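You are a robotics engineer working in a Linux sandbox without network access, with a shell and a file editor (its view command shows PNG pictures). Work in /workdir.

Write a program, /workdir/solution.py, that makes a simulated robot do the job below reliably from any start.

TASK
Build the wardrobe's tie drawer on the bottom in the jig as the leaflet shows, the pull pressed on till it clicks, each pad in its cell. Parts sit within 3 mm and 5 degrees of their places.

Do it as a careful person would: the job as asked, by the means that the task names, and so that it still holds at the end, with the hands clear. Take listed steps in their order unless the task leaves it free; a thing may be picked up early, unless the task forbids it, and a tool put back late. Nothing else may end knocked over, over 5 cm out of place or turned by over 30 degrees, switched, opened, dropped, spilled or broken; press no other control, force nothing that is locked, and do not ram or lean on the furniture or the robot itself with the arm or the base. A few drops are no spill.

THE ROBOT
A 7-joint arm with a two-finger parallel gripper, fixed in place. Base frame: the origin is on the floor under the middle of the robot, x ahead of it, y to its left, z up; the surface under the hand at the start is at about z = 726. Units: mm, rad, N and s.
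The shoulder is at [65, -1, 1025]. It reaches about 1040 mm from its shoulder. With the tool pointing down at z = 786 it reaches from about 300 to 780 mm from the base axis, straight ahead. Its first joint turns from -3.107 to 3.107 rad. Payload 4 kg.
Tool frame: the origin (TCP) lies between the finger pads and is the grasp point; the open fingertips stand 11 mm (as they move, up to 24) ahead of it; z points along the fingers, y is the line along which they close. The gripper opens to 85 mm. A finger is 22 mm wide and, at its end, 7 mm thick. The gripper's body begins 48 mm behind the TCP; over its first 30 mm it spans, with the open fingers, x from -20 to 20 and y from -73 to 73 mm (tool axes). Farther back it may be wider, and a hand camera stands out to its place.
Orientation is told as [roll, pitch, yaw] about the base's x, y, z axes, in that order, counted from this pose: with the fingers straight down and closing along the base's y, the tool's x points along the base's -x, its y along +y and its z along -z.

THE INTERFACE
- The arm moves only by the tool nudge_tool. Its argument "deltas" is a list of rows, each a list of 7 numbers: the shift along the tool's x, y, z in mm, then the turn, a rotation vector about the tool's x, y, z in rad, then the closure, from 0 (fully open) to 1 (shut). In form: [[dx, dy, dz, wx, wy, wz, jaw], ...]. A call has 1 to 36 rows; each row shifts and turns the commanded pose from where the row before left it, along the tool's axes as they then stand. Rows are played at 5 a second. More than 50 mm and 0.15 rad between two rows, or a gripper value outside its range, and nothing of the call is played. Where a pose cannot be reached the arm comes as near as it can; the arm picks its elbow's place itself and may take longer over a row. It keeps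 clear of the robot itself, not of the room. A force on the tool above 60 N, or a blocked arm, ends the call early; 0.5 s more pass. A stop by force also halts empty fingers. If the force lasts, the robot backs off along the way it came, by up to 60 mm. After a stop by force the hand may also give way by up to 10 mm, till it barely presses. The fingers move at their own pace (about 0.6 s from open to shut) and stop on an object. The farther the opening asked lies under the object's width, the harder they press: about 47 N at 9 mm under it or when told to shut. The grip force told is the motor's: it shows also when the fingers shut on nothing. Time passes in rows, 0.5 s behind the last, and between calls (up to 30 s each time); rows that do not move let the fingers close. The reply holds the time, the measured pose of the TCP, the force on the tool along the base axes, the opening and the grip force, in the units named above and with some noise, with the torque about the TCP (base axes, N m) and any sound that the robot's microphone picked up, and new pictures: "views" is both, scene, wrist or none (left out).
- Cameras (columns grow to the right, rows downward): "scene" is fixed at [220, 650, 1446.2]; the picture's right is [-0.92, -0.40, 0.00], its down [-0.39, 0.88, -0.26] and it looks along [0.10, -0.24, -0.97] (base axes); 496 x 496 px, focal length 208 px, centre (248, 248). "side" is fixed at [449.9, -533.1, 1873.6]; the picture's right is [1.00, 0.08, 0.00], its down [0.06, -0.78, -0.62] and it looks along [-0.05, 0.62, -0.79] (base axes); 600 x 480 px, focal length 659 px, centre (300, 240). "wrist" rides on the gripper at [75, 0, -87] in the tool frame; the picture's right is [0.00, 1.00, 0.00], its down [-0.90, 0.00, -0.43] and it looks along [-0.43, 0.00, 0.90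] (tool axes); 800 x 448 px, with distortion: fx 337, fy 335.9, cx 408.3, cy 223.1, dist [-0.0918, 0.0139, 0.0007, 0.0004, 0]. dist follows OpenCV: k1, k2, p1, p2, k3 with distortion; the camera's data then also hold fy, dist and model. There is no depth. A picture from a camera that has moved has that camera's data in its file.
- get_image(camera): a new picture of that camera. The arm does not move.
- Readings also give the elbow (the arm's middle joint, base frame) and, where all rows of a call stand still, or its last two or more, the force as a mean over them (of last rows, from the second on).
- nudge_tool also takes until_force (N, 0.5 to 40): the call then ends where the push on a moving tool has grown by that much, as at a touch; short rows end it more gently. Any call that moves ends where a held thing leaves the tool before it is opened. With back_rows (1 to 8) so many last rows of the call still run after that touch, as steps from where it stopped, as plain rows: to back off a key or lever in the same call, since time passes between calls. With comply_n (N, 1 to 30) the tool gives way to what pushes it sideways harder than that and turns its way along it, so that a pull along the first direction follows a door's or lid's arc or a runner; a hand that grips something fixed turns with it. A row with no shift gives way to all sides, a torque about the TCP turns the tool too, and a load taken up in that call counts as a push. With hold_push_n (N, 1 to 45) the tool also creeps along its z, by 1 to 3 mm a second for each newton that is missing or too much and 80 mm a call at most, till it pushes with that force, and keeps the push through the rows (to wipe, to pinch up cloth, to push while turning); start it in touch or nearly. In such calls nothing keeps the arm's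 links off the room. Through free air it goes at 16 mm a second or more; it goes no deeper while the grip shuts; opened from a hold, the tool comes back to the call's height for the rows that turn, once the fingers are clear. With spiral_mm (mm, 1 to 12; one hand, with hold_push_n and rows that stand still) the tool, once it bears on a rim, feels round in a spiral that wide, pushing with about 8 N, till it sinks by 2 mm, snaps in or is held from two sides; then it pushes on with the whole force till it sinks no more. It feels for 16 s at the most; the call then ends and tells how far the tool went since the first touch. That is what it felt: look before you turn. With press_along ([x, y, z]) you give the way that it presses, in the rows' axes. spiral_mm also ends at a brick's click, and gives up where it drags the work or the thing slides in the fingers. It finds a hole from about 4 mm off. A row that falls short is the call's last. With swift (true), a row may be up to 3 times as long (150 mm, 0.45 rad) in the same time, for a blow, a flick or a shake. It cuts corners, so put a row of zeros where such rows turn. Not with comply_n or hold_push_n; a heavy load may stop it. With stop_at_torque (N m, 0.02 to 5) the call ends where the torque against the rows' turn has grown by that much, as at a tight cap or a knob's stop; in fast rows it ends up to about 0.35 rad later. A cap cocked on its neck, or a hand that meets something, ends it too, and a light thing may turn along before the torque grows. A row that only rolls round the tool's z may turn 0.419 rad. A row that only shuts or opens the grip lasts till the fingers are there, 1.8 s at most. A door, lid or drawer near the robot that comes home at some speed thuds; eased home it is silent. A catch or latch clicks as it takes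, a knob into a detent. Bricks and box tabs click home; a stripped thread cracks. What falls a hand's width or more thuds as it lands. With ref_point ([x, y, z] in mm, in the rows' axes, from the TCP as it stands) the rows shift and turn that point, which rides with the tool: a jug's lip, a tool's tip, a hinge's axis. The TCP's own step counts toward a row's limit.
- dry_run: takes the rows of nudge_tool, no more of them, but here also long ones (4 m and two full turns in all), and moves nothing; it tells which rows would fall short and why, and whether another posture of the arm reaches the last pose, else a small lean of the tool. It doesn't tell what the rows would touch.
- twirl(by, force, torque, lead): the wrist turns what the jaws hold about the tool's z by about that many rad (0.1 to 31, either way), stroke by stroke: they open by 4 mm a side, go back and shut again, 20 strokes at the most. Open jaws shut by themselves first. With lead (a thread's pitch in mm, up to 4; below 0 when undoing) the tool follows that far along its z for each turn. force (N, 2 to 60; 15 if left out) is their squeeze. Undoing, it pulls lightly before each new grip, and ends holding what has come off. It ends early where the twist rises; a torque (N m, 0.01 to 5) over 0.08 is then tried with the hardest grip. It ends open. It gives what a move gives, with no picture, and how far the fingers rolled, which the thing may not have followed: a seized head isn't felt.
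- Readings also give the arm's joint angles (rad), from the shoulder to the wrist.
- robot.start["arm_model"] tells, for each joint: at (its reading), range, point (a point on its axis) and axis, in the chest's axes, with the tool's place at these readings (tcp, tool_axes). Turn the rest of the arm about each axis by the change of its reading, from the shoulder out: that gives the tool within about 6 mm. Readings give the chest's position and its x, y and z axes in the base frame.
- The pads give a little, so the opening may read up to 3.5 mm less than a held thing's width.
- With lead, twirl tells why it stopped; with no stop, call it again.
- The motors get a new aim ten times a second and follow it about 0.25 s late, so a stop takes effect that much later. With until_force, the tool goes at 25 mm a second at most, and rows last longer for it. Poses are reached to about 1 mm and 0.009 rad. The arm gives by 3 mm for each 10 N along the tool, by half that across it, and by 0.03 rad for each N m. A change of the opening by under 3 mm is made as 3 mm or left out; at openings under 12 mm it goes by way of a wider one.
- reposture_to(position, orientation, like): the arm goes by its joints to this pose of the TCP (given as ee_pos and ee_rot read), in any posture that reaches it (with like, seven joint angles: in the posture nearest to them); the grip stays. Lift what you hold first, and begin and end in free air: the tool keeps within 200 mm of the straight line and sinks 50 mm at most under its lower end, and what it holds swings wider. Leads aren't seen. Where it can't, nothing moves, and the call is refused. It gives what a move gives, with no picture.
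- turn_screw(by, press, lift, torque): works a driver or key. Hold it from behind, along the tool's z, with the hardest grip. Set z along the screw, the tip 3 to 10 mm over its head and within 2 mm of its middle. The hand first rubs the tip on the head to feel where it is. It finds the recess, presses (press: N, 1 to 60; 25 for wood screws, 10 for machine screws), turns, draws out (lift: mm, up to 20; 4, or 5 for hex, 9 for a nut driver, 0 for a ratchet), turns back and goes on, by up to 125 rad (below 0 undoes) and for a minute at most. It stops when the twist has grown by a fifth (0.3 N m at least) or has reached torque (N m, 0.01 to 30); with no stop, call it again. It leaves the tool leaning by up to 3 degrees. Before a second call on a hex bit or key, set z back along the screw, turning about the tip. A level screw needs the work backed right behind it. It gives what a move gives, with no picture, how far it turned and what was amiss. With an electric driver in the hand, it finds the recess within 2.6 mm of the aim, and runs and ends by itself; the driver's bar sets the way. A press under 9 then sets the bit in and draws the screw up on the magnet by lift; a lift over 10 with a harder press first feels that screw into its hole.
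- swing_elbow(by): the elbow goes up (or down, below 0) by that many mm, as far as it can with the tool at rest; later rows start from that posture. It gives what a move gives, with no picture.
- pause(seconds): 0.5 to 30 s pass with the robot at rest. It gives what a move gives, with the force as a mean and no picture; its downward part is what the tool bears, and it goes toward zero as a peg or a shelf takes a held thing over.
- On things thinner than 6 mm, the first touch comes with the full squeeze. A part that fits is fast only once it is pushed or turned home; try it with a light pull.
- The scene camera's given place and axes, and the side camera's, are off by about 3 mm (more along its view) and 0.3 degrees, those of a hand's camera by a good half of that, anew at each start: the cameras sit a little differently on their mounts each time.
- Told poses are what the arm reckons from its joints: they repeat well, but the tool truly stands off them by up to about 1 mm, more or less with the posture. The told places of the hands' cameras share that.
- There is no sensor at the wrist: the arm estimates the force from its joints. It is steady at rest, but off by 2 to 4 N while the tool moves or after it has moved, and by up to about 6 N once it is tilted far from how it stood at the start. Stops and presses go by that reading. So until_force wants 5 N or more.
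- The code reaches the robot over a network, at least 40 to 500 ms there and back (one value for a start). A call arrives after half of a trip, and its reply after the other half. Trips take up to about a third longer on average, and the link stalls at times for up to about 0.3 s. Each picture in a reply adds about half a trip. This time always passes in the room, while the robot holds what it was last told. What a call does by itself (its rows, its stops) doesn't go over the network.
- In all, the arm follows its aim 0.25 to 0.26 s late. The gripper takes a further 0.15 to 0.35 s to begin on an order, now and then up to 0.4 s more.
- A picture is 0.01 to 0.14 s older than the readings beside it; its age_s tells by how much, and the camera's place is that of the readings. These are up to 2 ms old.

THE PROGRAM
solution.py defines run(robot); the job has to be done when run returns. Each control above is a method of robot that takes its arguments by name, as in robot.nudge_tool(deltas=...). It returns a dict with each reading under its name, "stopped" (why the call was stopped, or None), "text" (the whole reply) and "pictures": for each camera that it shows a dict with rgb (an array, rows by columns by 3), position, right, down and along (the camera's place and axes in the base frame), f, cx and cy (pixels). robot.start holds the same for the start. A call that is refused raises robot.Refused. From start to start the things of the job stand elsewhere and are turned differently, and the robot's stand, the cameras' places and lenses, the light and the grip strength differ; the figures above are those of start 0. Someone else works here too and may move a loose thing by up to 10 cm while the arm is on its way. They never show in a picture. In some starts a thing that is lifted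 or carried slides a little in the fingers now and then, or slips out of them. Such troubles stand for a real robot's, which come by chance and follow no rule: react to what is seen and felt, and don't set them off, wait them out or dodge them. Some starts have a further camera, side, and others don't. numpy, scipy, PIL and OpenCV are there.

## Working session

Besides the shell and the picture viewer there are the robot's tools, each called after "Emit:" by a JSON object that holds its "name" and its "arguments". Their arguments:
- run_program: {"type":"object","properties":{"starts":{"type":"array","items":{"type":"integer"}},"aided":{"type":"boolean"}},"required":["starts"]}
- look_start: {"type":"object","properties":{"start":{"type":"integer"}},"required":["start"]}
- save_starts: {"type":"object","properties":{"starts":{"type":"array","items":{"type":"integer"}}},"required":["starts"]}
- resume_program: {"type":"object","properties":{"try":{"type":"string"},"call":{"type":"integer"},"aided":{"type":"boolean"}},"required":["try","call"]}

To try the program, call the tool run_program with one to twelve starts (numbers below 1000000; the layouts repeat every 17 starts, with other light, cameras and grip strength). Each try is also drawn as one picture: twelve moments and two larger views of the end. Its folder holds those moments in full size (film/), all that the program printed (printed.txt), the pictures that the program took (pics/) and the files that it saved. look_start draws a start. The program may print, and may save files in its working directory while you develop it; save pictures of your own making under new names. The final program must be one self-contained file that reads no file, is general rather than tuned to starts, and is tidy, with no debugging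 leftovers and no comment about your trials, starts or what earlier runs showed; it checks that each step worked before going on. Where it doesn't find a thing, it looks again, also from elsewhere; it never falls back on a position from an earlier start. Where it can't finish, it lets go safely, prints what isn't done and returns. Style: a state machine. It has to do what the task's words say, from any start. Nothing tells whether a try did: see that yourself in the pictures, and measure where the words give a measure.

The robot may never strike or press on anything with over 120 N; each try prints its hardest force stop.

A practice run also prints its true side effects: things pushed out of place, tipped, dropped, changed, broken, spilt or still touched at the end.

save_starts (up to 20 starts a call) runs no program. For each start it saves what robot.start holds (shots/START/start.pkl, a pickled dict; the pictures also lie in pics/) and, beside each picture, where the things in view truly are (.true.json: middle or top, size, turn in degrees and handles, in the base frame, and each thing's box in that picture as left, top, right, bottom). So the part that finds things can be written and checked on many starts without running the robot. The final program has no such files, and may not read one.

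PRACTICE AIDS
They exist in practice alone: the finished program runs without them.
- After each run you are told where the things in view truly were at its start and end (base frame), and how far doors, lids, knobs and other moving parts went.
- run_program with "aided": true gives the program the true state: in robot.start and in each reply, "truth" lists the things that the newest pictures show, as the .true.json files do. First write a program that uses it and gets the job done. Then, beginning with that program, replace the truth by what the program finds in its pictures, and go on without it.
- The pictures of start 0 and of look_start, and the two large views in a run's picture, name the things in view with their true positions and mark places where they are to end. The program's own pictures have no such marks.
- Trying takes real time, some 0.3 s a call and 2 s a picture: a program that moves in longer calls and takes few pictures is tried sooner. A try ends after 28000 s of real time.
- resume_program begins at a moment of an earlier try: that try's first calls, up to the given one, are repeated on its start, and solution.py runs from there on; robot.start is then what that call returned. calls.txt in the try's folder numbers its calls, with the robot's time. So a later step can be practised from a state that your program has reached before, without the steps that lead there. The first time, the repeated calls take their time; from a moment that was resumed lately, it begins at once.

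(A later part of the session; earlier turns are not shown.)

View /workdir/tmp/side_a.png

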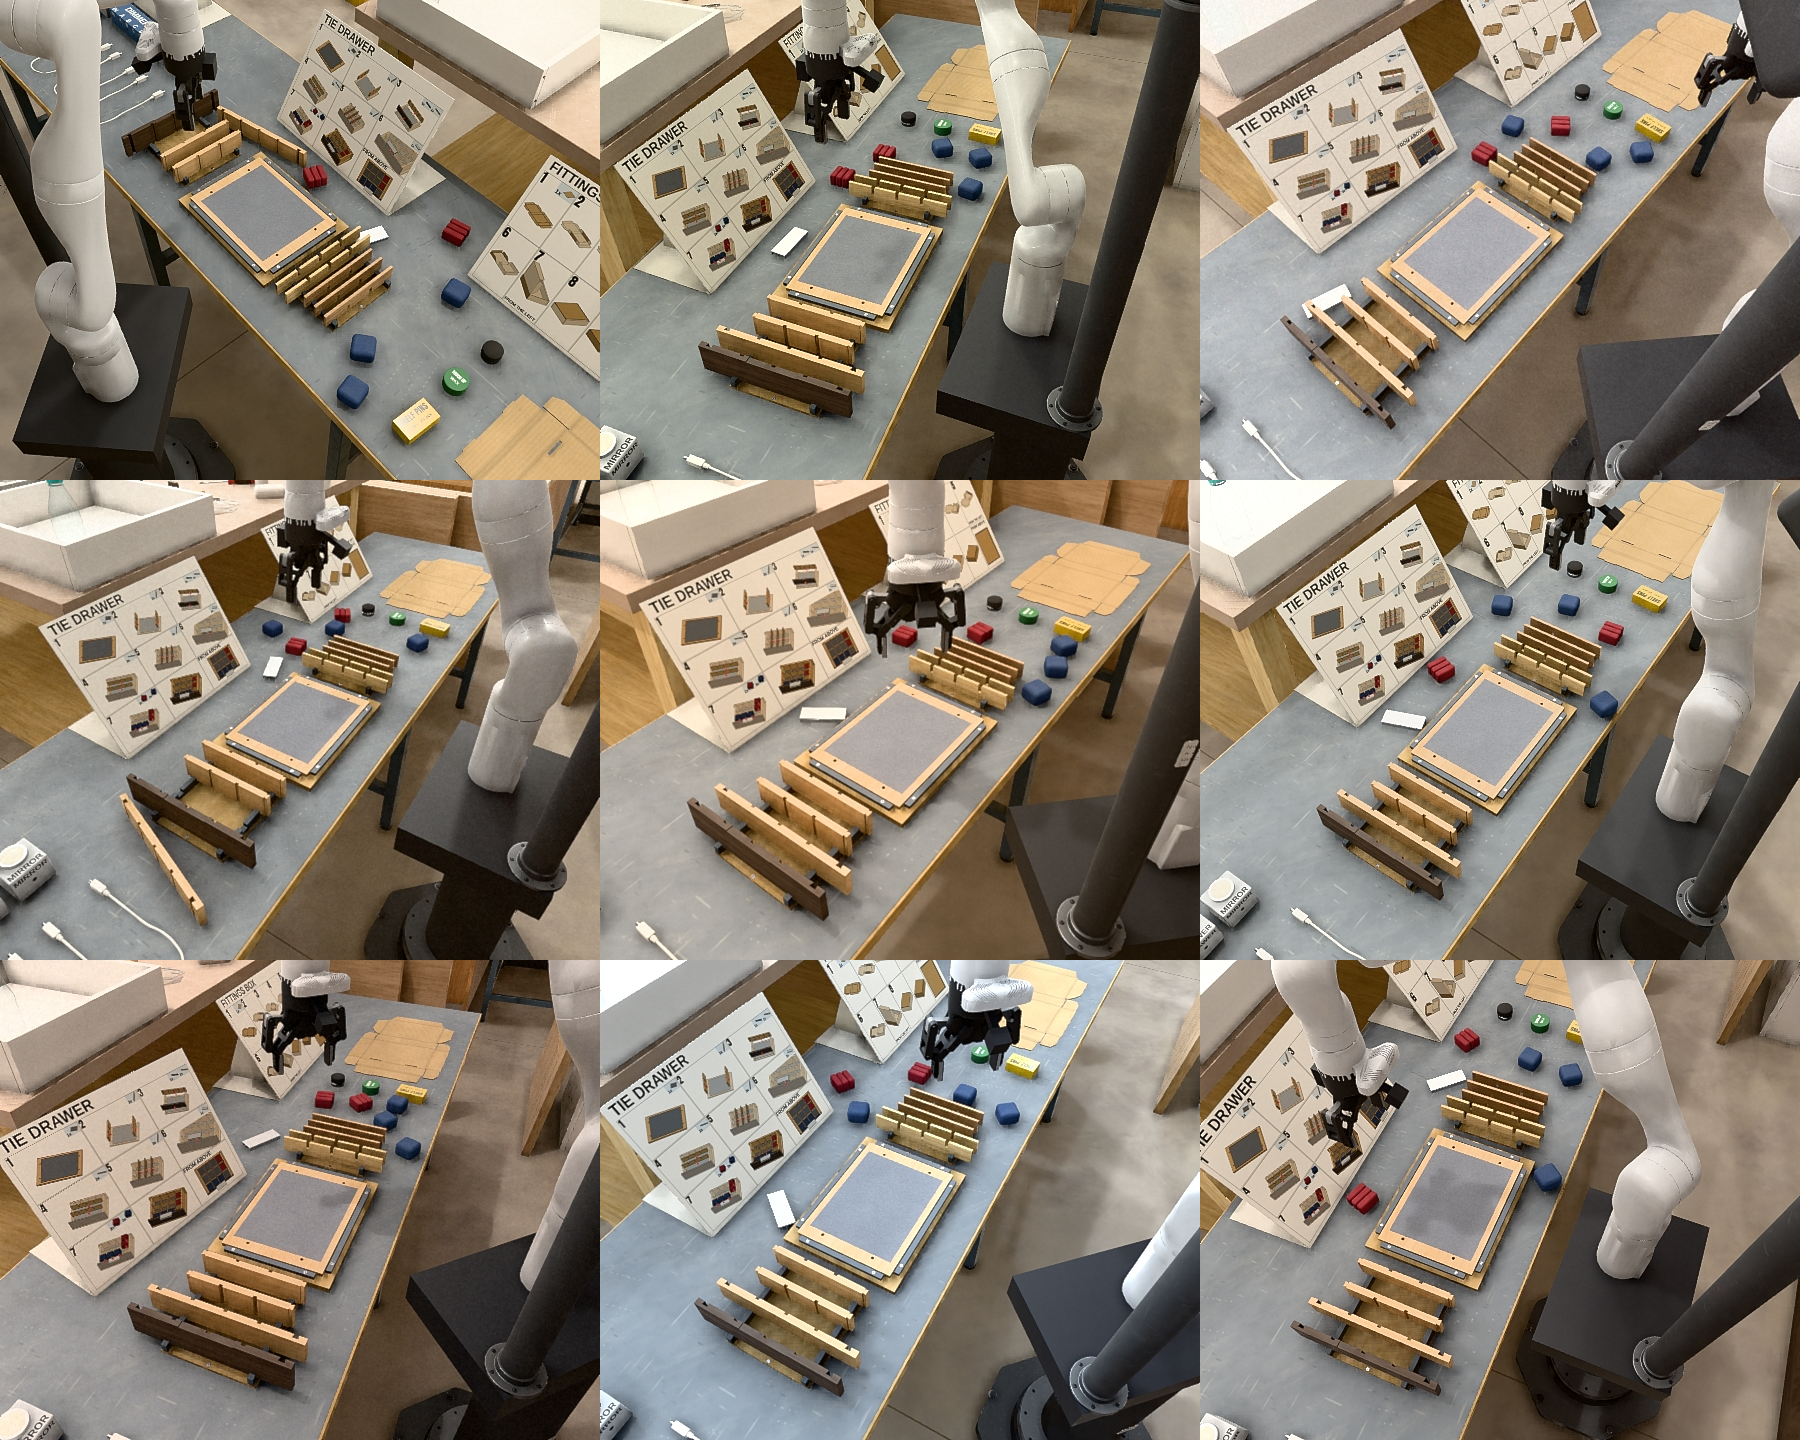

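View /workdir/tmp/side_b.png

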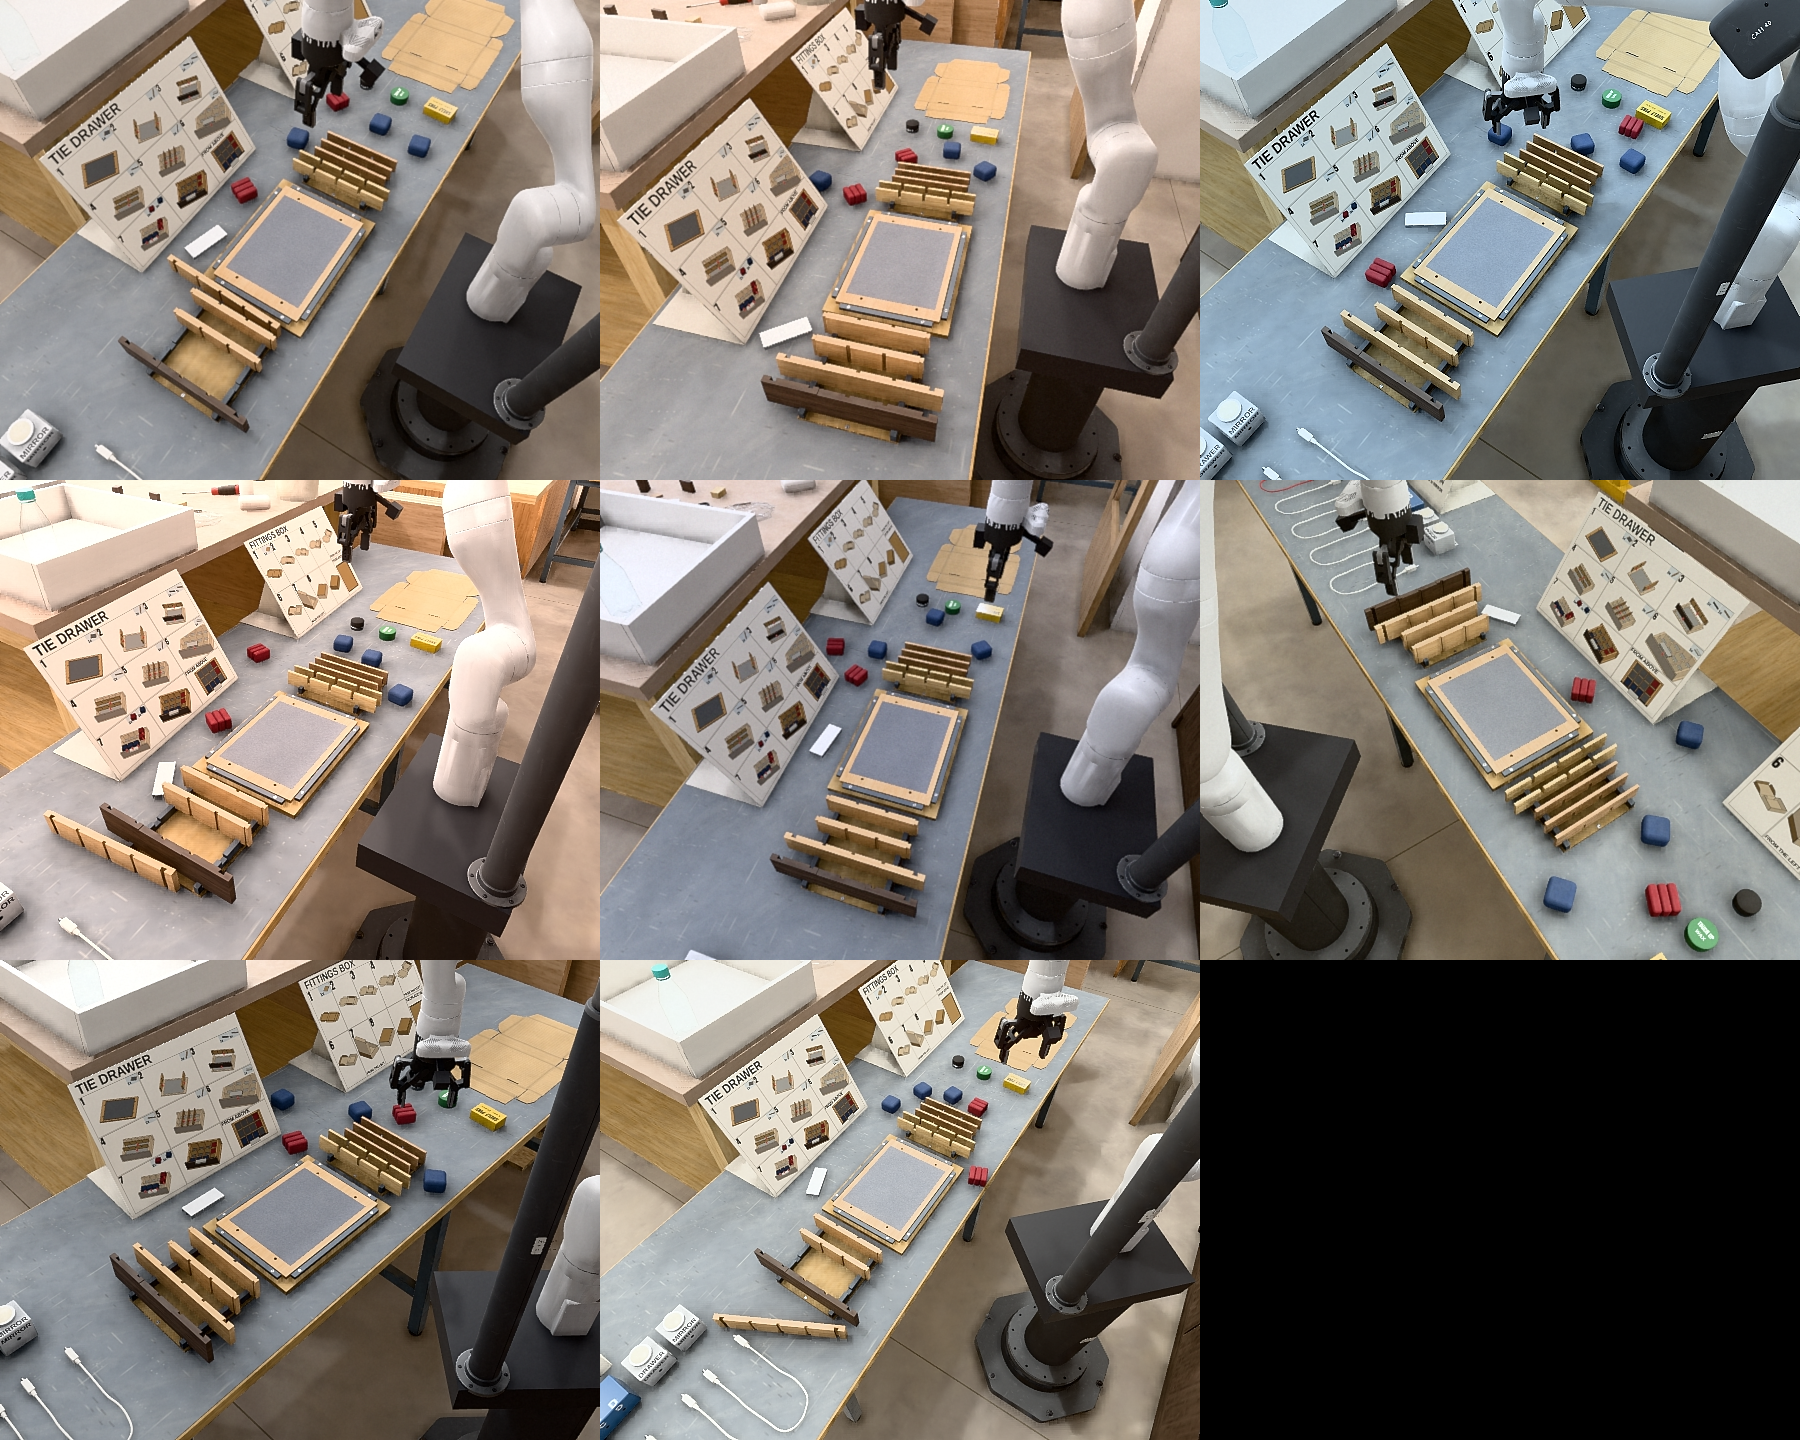

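View /workdir/tmp/scene_a.png

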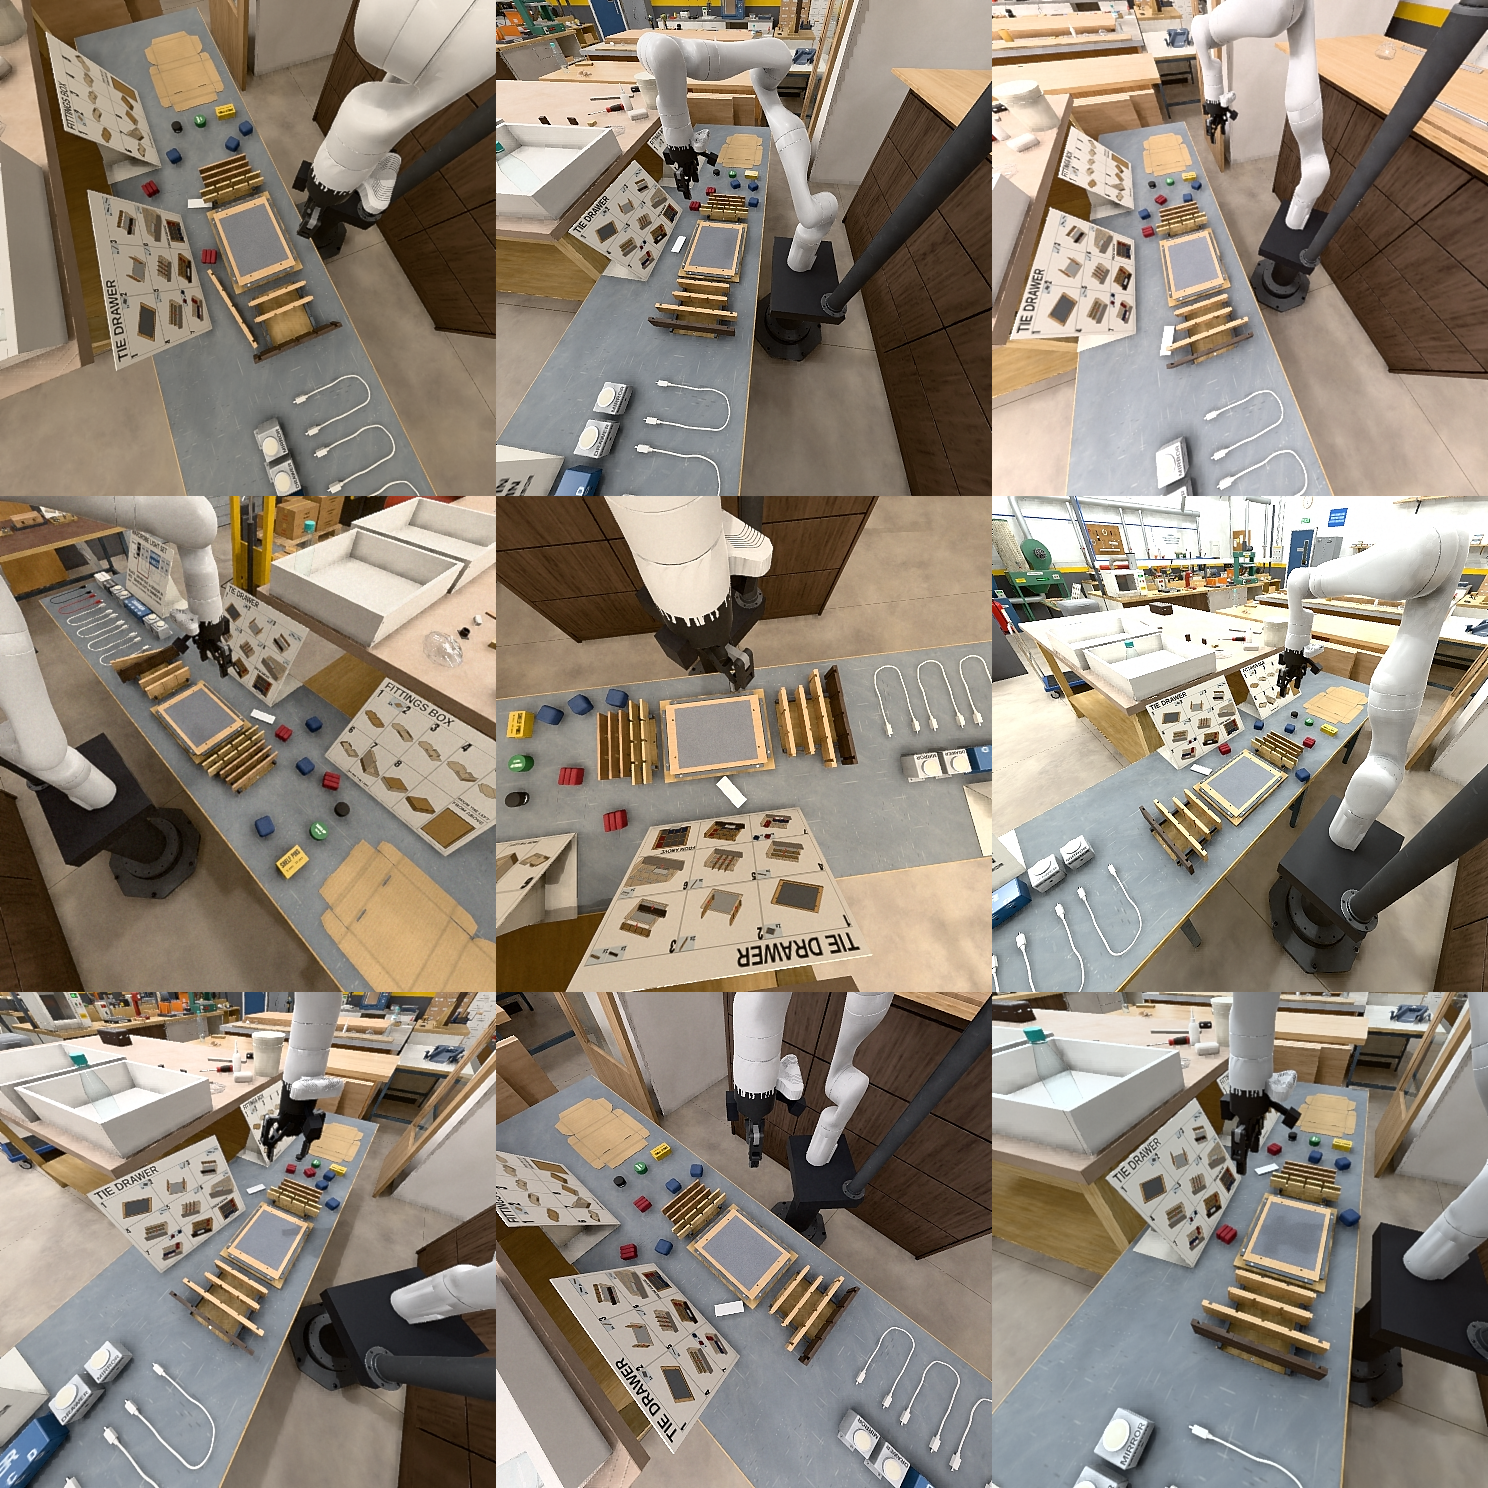

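```bash
cd /workdir; cat > show.py <<'E'
import pickle,json,numpy as np
for s in range(17):
    d=pickle.load(open(f'shots/{s}/start.pkl','rb'))
    seen={}
    for c in d['pictures']:
        for t in json.load(open(f'shots/{s}/pics/000_{c}.true.json'))['things']:
            seen[(t['name'],tuple(t['centre']))]=t
    T=list(seen.values())
    ld=[t for t in T if t['name']=='long divider'][0]
    b=[t for t in T if t['name']=='drawer bottom']
    yaw=ld['yaw']-90
    a=np.radians(yaw); R=np.array([[np.cos(a),-np.sin(a)],[np.sin(a),np.cos(a)]])
    c=np.array(b[0]['centre'][:2]) if b else np.array(ld['centre'][:2])-R@[195,0]
    print('==',s,'jig',c.round(),yaw,'tcp',d['ee_pos'],'base in jig',(R.T@(-c)).round(), 'q',np.round(d['joint angles'],1))
    out=[]
    for t in T:
        p=R.T@(np.array(t['centre'][:2])-c)
        y=(t['yaw']-yaw+180)%360-180
        if 'divider' in t['name'] and abs(p[1])<1.5 and abs(y-90)<1 and s>0: continue
        out.append(f"{t['name'].split()[-1]}({p[0]:.0f},{p[1]:.0f},{t['centre'][2]:.0f};{y:.0f}{'' if not t['tilt'] else ' T'+str(t['tilt'])})")
    print('   ',' '.join(out))
E
python3 show.py
```

```text
== 0 jig [290. 438.] -45.0 tcp [171.2, 426.9, 1038.1] base in jig [ 105. -515.] q [ 1.3  0.3 -0.   1.5  0.   1.3  1.8]
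    side(-205,0,755;0) side(-255,1,755;-180) back(-192,149,744;-168) front(-355,0,765;-90) divider(194,1,753;90) divider(225,-0,753;90) divider(255,-0,753;90) divider(284,-0,753;90) divider(315,1,753;90) cushion(455,-148,737;-77) cushion(402,-69,737;39) cushion(434,165,737;-78) pad(327,290,735;-167) pad(-6,165,735;157) pull(204,133,725;-108) bottom(0,0,736;0)
== 1 jig [415. -45.] -90.0 tcp [458.1, -38.3, 1043.9] base in jig [ -45. -415.] q [ 2.2 -0.9  1.3  1.6  0.8  1.7  2.4]
    side(-205,0,755;0) side(-255,0,755;-180) back(-305,0,759;-90) front(-355,0,765;-90) cushion(315,-136,737;81) cushion(450,-122,737;43) cushion(459,-19,737;126) pad(381,108,735;-180) pad(251,162,735;178) pull(0,169,725;-5) bottom(0,0,736;0)
== 2 jig [396. 403.] -45.0 tcp [512.5, -90.8, 1003.2] base in jig [   5. -565.] q [ 0.3  0.5  0.8  1.5 -0.3  1.3 -2.6]
    side(-205,0,755;0) side(-255,0,755;-180) back(-306,0,759;-90) front(-355,0,765;-90) cushion(476,-124,737;137) cushion(348,173,737;106) cushion(391,-56,737;-8) pad(426,83,735;126) pad(230,166,735;95) pull(-271,145,725;-18) pack(570,-100,733;86)
== 3 jig [465.  55.] -90.0 tcp [508.6, -26.9, 998.8] base in jig [  55. -465.] q [ 0.5  0.4  0.8  1.6 -0.3  1.3 -2.8]
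    side(-205,0,755;0) side(-255,0,755;-180) back(-423,4,744;72) front(-355,0,765;-90) cushion(307,293,737;-12) cushion(402,140,737;174) cushion(455,-92,737;162) pad(491,163,735;30) pad(262,182,735;-79) pull(153,182,725;22) bottom(0,0,736;0)
== 4 jig [361. 368.] -45.0 tcp [292.0, 355.2, 983.3] base in jig [   5. -515.] q [ 1.   0.3 -0.   1.7  0.   1.1  2.2]
    side(-205,0,755;0) side(-255,-1,755;-180) back(-305,-1,759;-90) front(-355,0,765;-90) cushion(480,-118,737;151) cushion(282,-145,737;160) cushion(390,-139,737;-150) pad(419,70,735;-100) pad(298,206,735;-85) pull(-25,171,725;126) bottom(0,0,736;0)
== 5 jig [465.  55.] -90.0 tcp [430.3, -161.1, 1073.6] base in jig [  55. -465.] q [-0.   0.2  0.5  1.5 -0.1  1.4 -2.6]
    side(-205,0,755;0) side(-255,0,755;-180) back(-305,-3,759;-90) front(-355,0,765;-90) cushion(435,56,737;-166) cushion(343,194,737;-158) cushion(196,-167,737;-110) pad(404,-77,735;95) pad(86,191,735;161) pull(-73,174,725;-70) bottom(0,0,736;0)
== 6 jig [396. 332.] -45.0 tcp [453.9, 299.2, 1030.9] base in jig [ -45. -515.] q [ 0.5  0.5 -0.2  1.3  0.1  1.4  2.4]
    side(-205,0,755;0) side(-255,1,755;-180) back(-305,0,759;-90) front(-355,0,765;-90) cushion(402,-71,737;58) cushion(495,-78,737;-99) cushion(306,-152,737;159) pad(469,15,735;-130) pad(447,110,735;-79) pull(220,190,725;-30) bottom(0,0,736;0)
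== 7 jig [396. 403.] -45.0 tcp [362.4, 263.0, 1064.7] base in jig [   5. -565.] q [ 0.6  0.2 -0.2  1.5  0.   1.4  2.4]
    side(-205,0,755;0) side(-255,0,755;-180) back(-305,0,759;-90) front(-355,0,765;-90) cushion(390,-18,737;-180) cushion(377,-132,737;-141) cushion(214,177,737;21) pad(415,118,735;89) pad(293,272,735;58) pull(-100,170,725;52) bottom(0,0,736;0)
== 8 jig [415.   5.] -90.0 tcp [541.7, 43.3, 983.6] base in jig [   5. -415.] q [-0.4  0.6 -0.9  1.4  0.5  1.3  2.6]
    side(-205,0,755;0) side(-255,0,755;-180) back(-305,0,759;-90) front(-355,0,765;-90) cushion(422,-115,737;127) cushion(127,-162,737;50) cushion(433,-7,737;171) pad(436,164,735;-116) pad(-67,178,735;164) pull(299,157,725;136) leaflet(4,324,853;1)
== 9 jig [465. 105.] -90.0 tcp [460.2, 2.0, 1059.8] base in jig [ 105. -465.] q [-0.8  0.8 -1.7  1.5  0.8  1.7  2.4]
    side(-205,0,755;0) side(-255,0,755;-180) back(-170,53,744;88) front(-355,0,765;-90) cushion(420,-108,737;8) cushion(438,8,737;-86) cushion(283,160,737;-80) pad(460,146,735;-116) pad(78,178,735;153) pull(-78,170,725;165) bottom(0,0,736;0)
== 10 jig [415.  55.] -90.0 tcp [499.5, -133.8, 1058.7] base in jig [  55. -415.] q [ 0.2  0.4  0.8  1.4 -0.3  1.5 -2.6]
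    side(-205,0,755;0) side(-255,0,755;-180) back(-305,0,759;-90) front(-355,0,765;-90) cushion(460,-23,737;5) cushion(381,-124,737;-32) cushion(234,278,737;75) pad(395,91,735;-48) pad(203,175,735;39) pull(-222,169,725;-50) bottom(0,0,736;0)
== 11 jig [290. 438.] -45.0 tcp [411.4, 354.3, 971.6] base in jig [ 105. -515.] q [ 0.8  0.5 -0.   1.4  0.   1.2  2.3]
    side(-205,0,755;0) side(-255,1,755;-180) back(-305,0,759;-90) front(-355,0,765;-90) cushion(397,-130,737;-96) cushion(378,-6,737;141) cushion(296,179,737;3) pad(499,-74,735;-175) pad(-175,161,735;-82) pull(-7,173,725;126) bottom(0,0,736;0)
== 12 jig [415.  55.] -90.0 tcp [450.2, -305.1, 1031.1] base in jig [  55. -415.] q [-0.5  0.5  0.4  1.3 -0.2  1.4 -2.3]
    side(-205,0,755;0) side(-255,0,755;-180) back(-392,95,744;95) front(-355,0,765;-90) cushion(290,-141,737;-10) cushion(405,-10,737;7) cushion(438,92,737;101) pad(274,266,735;-20) pad(-16,169,735;59) pull(-211,148,725;-144) tin(565,15,732;0)
== 13 jig [465.   5.] -90.0 tcp [343.3, -243.4, 1034.1] base in jig [   5. -465.] q [-0.5  0.2  0.2  1.7 -0.   1.3 -2.4]
    side(-205,0,755;0) side(-255,0,755;-180) back(-305,0,759;-90) front(-355,0,765;-90) cushion(493,53,737;81) cushion(299,169,737;-179) cushion(387,-110,737;-47) pad(277,289,735;107) pad(185,190,735;-19) pull(-36,180,725;-8) bottom(0,0,736;0)
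== 14 jig [431. 368.] -45.0 tcp [223.8, 438.8, 987.5] base in jig [ -45. -565.] q [ 1.2  0.4 -0.   1.5  0.   1.2  1.9]
    side(-205,0,755;0) side(-255,0,755;-180) back(-304,0,759;-90) front(-355,0,765;-90) cushion(392,75,737;46) cushion(390,-137,737;129) cushion(274,277,737;-142) pad(491,1,735;-30) pad(64,170,735;135) pull(-236,153,725;32) bottom(0,0,736;0)
== 15 jig [325. 474.] -45.0 tcp [391.6, 227.5, 978.0] base in jig [ 105. -565.] q [ 0.3  0.3 -0.4  1.7  0.1  1.1  2.4]
    side(-205,0,755;0) side(-255,0,755;-180) back(-304,0,759;-90) front(-355,0,765;-90) cushion(284,-146,737;36) cushion(364,138,737;-109) cushion(267,313,737;88) pad(436,55,735;-33) pad(168,172,735;-22) pull(-109,178,725;-2) bottom(0,0,736;0)
== 16 jig [325. 474.] -45.0 tcp [392.2, 161.4, 1043.0] base in jig [ 105. -565.] q [-0.2  0.2 -0.8  1.7  0.2  1.3  2.5]
    side(-205,0,755;0) side(-255,0,755;-180) back(-447,-6,744;117) front(-355,0,765;-90) cushion(372,137,737;-15) cushion(404,46,737;169) cushion(263,187,737;-91) pad(399,-45,735;-93) pad(151,-168,735;-160) pull(-94,190,725;24) pack(570,-100,733;86)
```

Emit:
{"name": "look_start", "arguments": {"start": 4}}

```text
clock: 0.0
ee_pos: [292.0, 355.2, 983.3]
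ee_rot: [0.0, 0.0, 0.0]
wrist_force: [0.0, 0.0, 0.0]
torque: [0.0, 0.0, 0.0]
opening: 85.2
grasp_force: 0.1
joint angles: [0.986, 0.333, -0.005, 1.662, 0.002, 1.147, 2.15]
elbow: [140.9, 111.9, 1422.1]
chest position: [-0.1, 0.1, 1024.7]
chest axes: [[1.0, 0.0, 0.0], [0.0, 1.0, 0.0], [0.0, 0.0, 1.0]]
pictures: runs/002_start4/pics/000_scene.png, runs/002_start4/pics/000_wrist.png, runs/002_start4/pics/000_side.png
```

```bash
cd /workdir; python3 -c "
import json,glob
seen=set()
for f in sorted(glob.glob('shots/*/pics/*.true.json')):
    for t in json.load(open(f))['things']:
        if t['name'] not in seen:
            seen.add(t['name']); print(f,t)
"
python3 -c "
import pickle,cv2
d=pickle.load(open('shots/7/start.pkl','rb'))
im=d['pictures']['side']['rgb'][20:300,0:260,::-1]
cv2.imwrite('tmp/a.png',cv2.resize(im,None,fx=4,fy=4,interpolation=cv2.INTER_CUBIC))"
```

```text
shots/0/pics/000_scene.true.json {'name': 'drawer side', 'centre': [145.0, 583.0, 755.0], 'size': [12.0, 192.0, 55.0], 'yaw': -45.0, 'tilt': 0, 'foot_top_z': [728.0, 783.0], 'box': [248, 281, 306, 306]}
shots/0/pics/000_scene.true.json {'name': 'beech drawer back', 'centre': [260.0, 679.0, 744.0], 'size': [276.0, 12.0, 48.0], 'yaw': 147.0, 'tilt': 0, 'foot_top_z': [720.0, 768.0], 'box': [207, 269, 258, 348]}
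shots/0/pics/000_scene.true.json {'name': 'walnut drawer front', 'centre': [39.0, 689.0, 765.0], 'size': [276.0, 12.0, 60.0], 'yaw': -135.0, 'tilt': 0, 'foot_top_z': [735.0, 795.0], 'box': [253, 321, 343, 364]}
shots/0/pics/000_scene.true.json {'name': 'long divider', 'centre': [428.0, 301.0, 753.0], 'size': [235.0, 6.0, 36.0], 'yaw': 45.0, 'tilt': 0, 'foot_top_z': [735.0, 771.0], 'box': [202, 177, 264, 204]}
shots/0/pics/000_scene.true.json {'name': 'short divider', 'centre': [470.0, 258.0, 753.0], 'size': [187.0, 6.0, 36.0], 'yaw': 45.0, 'tilt': 0, 'foot_top_z': [735.0, 771.0], 'box': [203, 166, 252, 188]}
shots/0/pics/000_scene.true.json {'name': 'watch cushion', 'centre': [507.0, 12.0, 737.0], 'size': [48.0, 48.0, 34.0], 'yaw': -122.0, 'tilt': 0, 'foot_top_z': [720.0, 754.0], 'box': [239, 120, 253, 137]}
shots/0/pics/000_scene.true.json {'name': 'ring pad', 'centre': [726.0, 412.0, 735.0], 'size': [48.0, 48.0, 30.0], 'yaw': 148.0, 'tilt': 0, 'foot_top_z': [720.0, 750.0], 'box': [141, 180, 160, 198]}
shots/0/pics/000_scene.true.json {'name': 'edge pull', 'centre': [528.0, 388.0, 725.0], 'size': [90.0, 34.0, 11.0], 'yaw': -153.0, 'tilt': 0, 'foot_top_z': [720.0, 731.0], 'box': [188, 199, 212, 209]}
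shots/0/pics/000_scene.true.json {'name': 'drawer bottom', 'centre': [290.0, 438.0, 736.0], 'size': [276.0, 204.0, 9.0], 'yaw': -45.0, 'tilt': 0, 'foot_top_z': [732.0, 741.0], 'box': [213, 196, 295, 286]}
shots/12/pics/000_scene.true.json {'name': 'green wax tin', 'centre': [430.0, -510.0, 732.0], 'size': [49.0, 49.0, 24.0], 'yaw': -90.0, 'tilt': 0, 'foot_top_z': [720.0, 744.0], 'box': [286, 179, 295, 188]}
shots/16/pics/000_scene.true.json {'name': 'shelf pin pack', 'centre': [658.0, 0.0, 733.0], 'size': [75.0, 45.0, 26.0], 'yaw': 41.0, 'tilt': 0, 'foot_top_z': [720.0, 746.0], 'box': [279, 145, 296, 159]}
shots/8/pics/000_scene.true.json {'name': 'tie drawer leaflet', 'centre': [739.0, 1.0, 853.0], 'size': [420.0, 193.0, 265.0], 'yaw': -89.0, 'tilt': 0, 'foot_top_z': [720.0, 985.0], 'box': [113, 106, 249, 277]}
```

View /workdir/tmp/a.png

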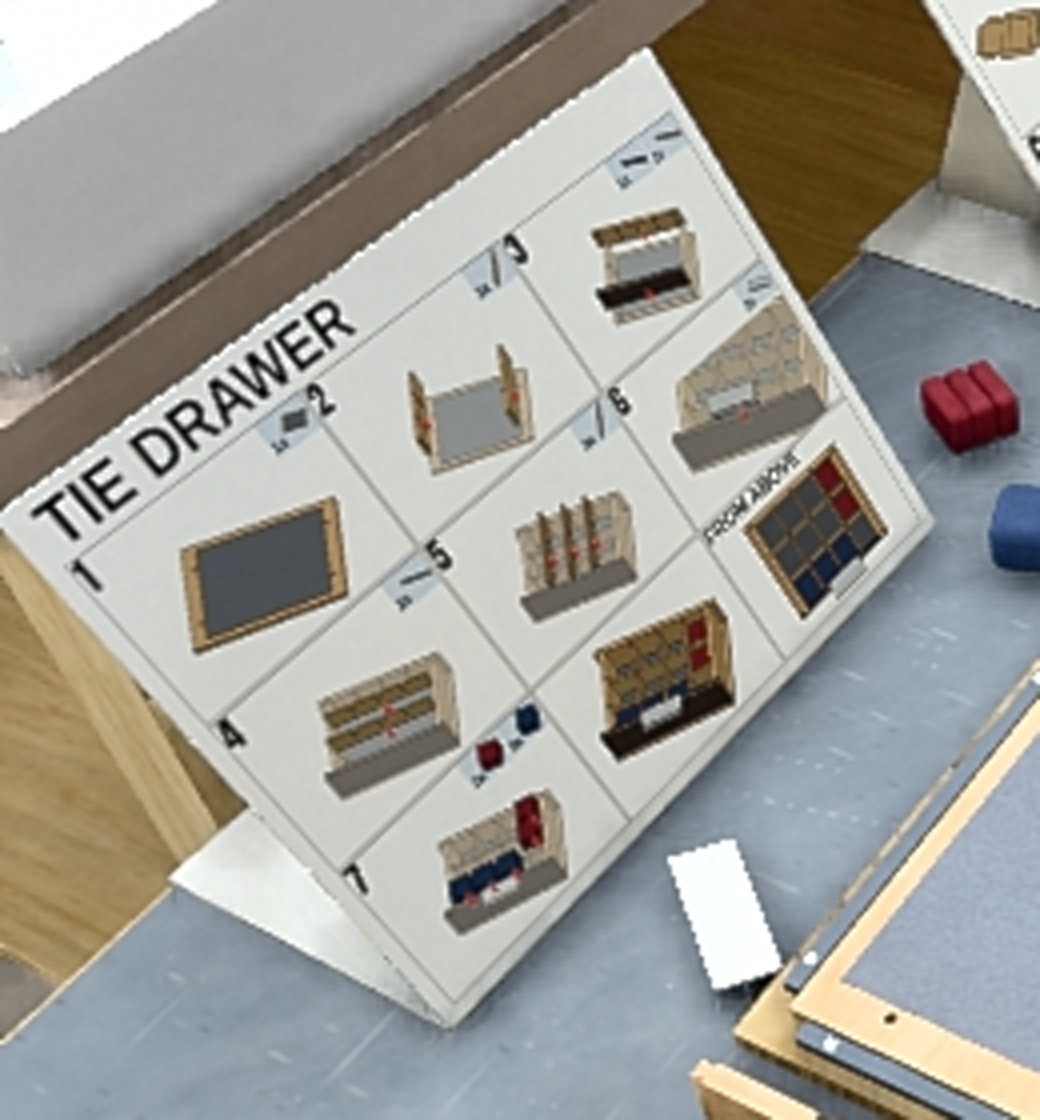

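View /workdir/runs/002_start4/pics/000_wrist.png

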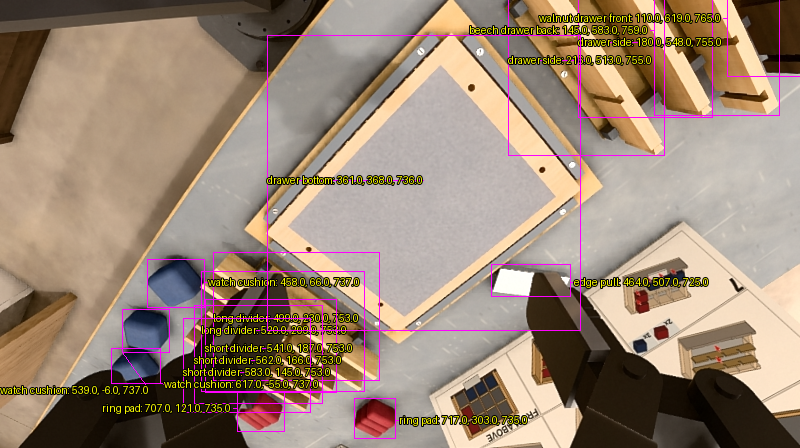

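```bash
cd /workdir; cat > lib0.py <<'E'
import numpy as np, cv2
from scipy.spatial.transform import Rotation as Rot
R0=np.diag([-1.,1,-1])
def Rz(a): return Rot.from_euler('z',a).as_matrix()
def Ry(a): return Rot.from_euler('y',a).as_matrix()
def Rx(a): return Rot.from_euler('x',a).as_matrix()
def pose(r): return np.array(r['ee_pos'],float), Rot.from_euler('xyz',r['ee_rot']).as_matrix()@R0
CAM=np.array([75.,0,-87])
class Arm:
    def __init__(s,robot):
        s.r=robot; s.last=robot.start; s.p,s.R=pose(robot.start); s.jaw=0.
    def rows(s,p0,R0_,p,R,jaw,step=45,ang=0.14):
        rv=Rot.from_matrix(R0_.T@R).as_rotvec()
        n=max(1,int(np.ceil(max(np.linalg.norm(p-p0)/step,np.linalg.norm(rv)/ang))))
        out=[];Rc=R0_
        for i in range(n):
            out.append([*(Rc.T@(p-p0)/n),*(rv/n),jaw]); Rc=Rc@Rot.from_rotvec(rv/n).as_matrix()
        return [[float(v) for v in r] for r in out]
    def go(s,p,R=None,jaw=None,views='none',step=45,hold=0,**k):
        p=np.array(p,float); R=s.R if R is None else R
        if jaw is not None: s.jaw=jaw
        rows=s.rows(s.p,s.R,p,R,s.jaw,step)+[[0,0,0,0,0,0,s.jaw]]*hold
        while rows:
            a,rows=rows[:36],rows[36:]
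            kk=dict(k)
            if views!='none' and not rows: kk['views']=views
            s.last=s.r.nudge_tool(deltas=a,**kk)
            if s.last['stopped']: break
        pm,Rm=pose(s.last)
        print('go',np.round(p,1),'err',np.round(pm-p,2),np.round(Rot.from_matrix(Rm@R.T).as_rotvec(),4),'F',s.last['wrist_force'],'op',s.last['opening'],s.last['stopped'],'t',s.last['clock'])
        if s.last['stopped']: s.p,s.R=pm,Rm
        else: s.p,s.R=p,R
        return s.last
E
cat > ex1.py <<'E'
def run(robot):
    A=Arm(robot)
    T=robot.start['truth']
    b=[t for t in T if t['name']=='drawer bottom'][0]
    J=Rz(np.radians(b['yaw'])); c=np.array([*b['centre'][:2],0.])
    def look(target,dist,az,tilt):
        # camera looks at target (jig frame); az: heading in the jig frame; tilt of the tool
        R=J@Rz(np.radians(az))@Ry(-np.radians(tilt))@R0
        along=R@np.array([-0.43,0,0.903])
        cp=c+J@np.array(target,float)-along*dist
        r=A.go(cp-R@CAM,R,views='wrist',hold=1)
        print(r['joint angles'])
    look((0,0,741),330,90,0)
    print(A.last['text'])
    look((0,300,830),300,90,28)
    for z in (0.2,0.5,0.8):
        for x in ((-130,0,130) if z!=0.5 else (130,0,-130)):
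            look((x,228+193*z*0.9,720+265*z),175,90,28)
    look((0,0,741),330,90,0)
    look((0,0,741),220,90,-15)
    look((-280,0,770),260,90,-15)
    look((-280,0,770),260,180,10)
    look((-205,0,770),190,180,20)
    look((-305,0,770),190,180,5)
    look((-305,0,770),290,90,0)
    look((-305,0,770),250,0,15)
    look((-355,0,770),200,0,25)
    look((-205,0,770),200,0,5)
    look((0,0,770),300,0,0)
    look((255,0,760),230,0,20)
    look((255,0,760),200,90,-15)
    look((255,0,760),250,180,15)
    look((0,0,741),330,90,0)
    p=[t for t in T if t['name']=='edge pull'][0]
    q=J.T@(np.array(p['centre'])-c)
    look(q,190,90,0)
    look(q,170,90,30)
    look(q,190,130,10)
E
cat lib0.py ex1.py > solution.py
```

```text
(no output)
```

Emit:
{"name": "run_program", "arguments": {"starts": [1], "aided": true}}

```text
start 1: the program ran to its end; ended at 55 s after 29 calls; force stops 0; side effects: none; picture: runs/003_start1/film.png
truly, at the start (base frame, mm): drawer side middle [415.0, 160.0, 755.0], turned -90.0 degrees; drawer side middle [415.0, 210.0, 755.0], turned 90.0 degrees; beech drawer back middle [415.0, 260.0, 759.0], turned -180.0 degrees; walnut drawer front middle [415.0, 310.0, 765.0], turned -180.0 degrees; long divider middle [415.0, -240.0, 753.0], turned 0.0 degrees; long divider middle [415.0, -270.0, 753.0], turned 0.0 degrees; short divider middle [415.0, -300.0, 753.0], turned 0.0 degrees; short divider middle [415.0, -330.0, 753.0], turned 0.0 degrees; short divider middle [415.0, -360.0, 753.0], turned 0.0 degrees; watch cushion middle [279.0, -360.0, 737.0], turned -9.0 degrees; watch cushion middle [293.0, -495.0, 737.0], turned -47.0 degrees; watch cushion middle [396.0, -504.0, 737.0], turned 36.0 degrees; ring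 pad middle [523.0, -426.0, 735.0], turned 90.0 degrees; ring pad middle [577.0, -296.0, 735.0], turned 88.0 degrees; edge pull middle [584.0, -45.0, 725.0], turned -95.0 degrees; drawer bottom middle [415.0, -45.0, 736.0], turned -90.0 degrees
truly, at the end (base frame, mm): drawer side middle [415.0, 160.0, 755.0], turned -90.0 degrees; drawer side middle [415.0, 210.0, 755.0], turned 90.0 degrees; beech drawer back middle [415.0, 260.0, 759.0], turned -180.0 degrees; walnut drawer front middle [415.0, 310.0, 765.0], turned -180.0 degrees; long divider middle [415.0, -240.0, 753.0], turned 0.0 degrees; long divider middle [415.0, -270.0, 753.0], turned 0.0 degrees; short divider middle [415.0, -300.0, 753.0], turned 0.0 degrees; short divider middle [415.0, -330.0, 753.0], turned 0.0 degrees; short divider middle [415.0, -360.0, 753.0], turned 0.0 degrees; watch cushion middle [279.0, -360.0, 737.0], turned -9.0 degrees; watch cushion middle [293.0, -495.0, 737.0], turned -47.0 degrees; watch cushion middle [396.0, -504.0, 737.0], turned 36.0 degrees; ring pad middle [523.0, -426.0, 735.0], turned 90.0 degrees; ring pad middle [577.0, -296.0, 735.0], turned 88.0 degrees; edge pull middle [584.0, -45.0, 725.0], turned -95.0 degrees; white plug middle [466.0, 468.0, 726.0], turned -90.0 degrees
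.004, 1.73, 1.56, 0.75, 1.527, 1.901]
go [415.  173.1 909.1] err [0.7  0.2  0.26] [-0.0035  0.001  -0.0016] F [0.3, 0.1, -0.4] op 85.1 None t 29.7
[2.716, -1.443, 1.058, 1.976, 1.239, 1.808, 3.06]
go [415.  124.8 847.2] err [-0.6  16.92 20.82] [-0.0581 -0.0017 -0.0074] F [-1.9, 1.0, -0.9] op 85.1 None t 31.1
[2.705, -1.78, 0.798, 2.098, 1.377, 2.049, 3.058]
go [415.  246.  853.7] err [-0.3  16.75 13.84] [-0.0593  0.0002 -0.0058] F [-0.4, 0.0, -0.1] op 85.1 None t 32.6
[2.995, -1.365, 1.33, 1.836, 1.311, 1.716, 2.971]
go [365.3 260.  944.9] err [ 0.3  21.4  13.33] [-0.055  -0.0019 -0.0021] F [-1.1, -0.3, 0.6] op 85.1 None t 36.5
[3.061, -0.859, 1.611, 1.731, 0.869, 1.492, 1.555]
go [415.  327.3 895.6] err [-49.5  -46.    62.39] [0.161  0.2463 1.5515] F [-1.0, -0.4, 0.6] op 85.1 None t 37.5
[3.061, -0.859, 1.611, 1.731, 0.869, 1.492, 1.555]
go [415.  359.5 850.2] err [-55.7  -78.43 101.62] [0.2741 0.3539 1.5259] F [-0.4, -0.4, 1.1] op 85.1 None t 38.6
[3.063, -0.824, 1.635, 1.782, 0.873, 1.436, 1.522]
go [415.  179.1 862.3] err [25.7  98.28 61.71] [0.1423 0.2127 1.5455] F [-1.8, 0.9, 0.3] op 85.1 None t 40.0
[3.06, -1.1, 1.607, 1.482, 0.967, 1.648, 1.728]
go [415.    9.  953.9] err [ 35.8 267.7 -27.9] [0.0711 0.1427 1.5531] F [-1.6, 0.9, 1.0] op 85.1 None t 41.0
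[3.061, -1.112, 1.597, 1.45, 0.986, 1.67, 1.747]
go [ 415.  -236.3  865.2] err [ 77.   510.46  39.76] [0.3047 0.3591 1.525 ] F [-1.6, -0.3, 0.8] op 85.1 None t 42.2
[3.06, -1.185, 1.571, 1.414, 1.124, 1.682, 1.78]
go [ 428.6 -300.   853.3] err [ 66.9  572.9   48.34] [-0.0101 -0.1507  0.1183] F [0.4, 0.9, 0.2] op 85.1 None t 43.4
[3.06, -1.147, 1.663, 1.375, 1.04, 1.63, 1.981]
go [ 415.  -367.3  885.6] err [ 72.3  581.7   43.29] [-0.0524 -0.0924 -0.0995] F [-1.5, 0.7, 0.8] op 85.1 None t 47.0
[2.904, -1.567, 0.883, 1.808, 1.518, 2.033, 3.061]
go [348.1 -45.  952. ] err [126.4  376.4   -6.89] [ 0.036  -0.2011  0.8988] F [-2.1, -0.2, -0.7] op 85.1 None t 49.0
[3.06, -1.051, 1.531, 1.616, 1.208, 1.464, 2.489]
go [577.3 -45.  809.6] err [-100.    377.9   135.43] [ 0.0367 -0.202   0.9008] F [-2.3, -0.3, -0.9] op 85.1 None t 50.2
[3.06, -0.969, 1.644, 1.607, 1.121, 1.361, 2.545]
go [552.4 -45.  783.5] err [-86.29 361.7  131.25] [ 0.0353 -0.2052  0.8953] F [-0.1, 0.9, -0.2] op 85.1 None t 52.1
[2.752, -0.974, 1.634, 2.253, 1.892, 0.845, 1.869]
go [567.7 -58.7 807.1] err [-86.2  376.18 131.98] [ 0.0574 -0.2161  0.8506] F [-2.6, 2.2, -1.1] op 85.1 None t 55.1
[2.995, -1.447, 1.061, 1.775, 1.536, 1.744, 3.056]
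```

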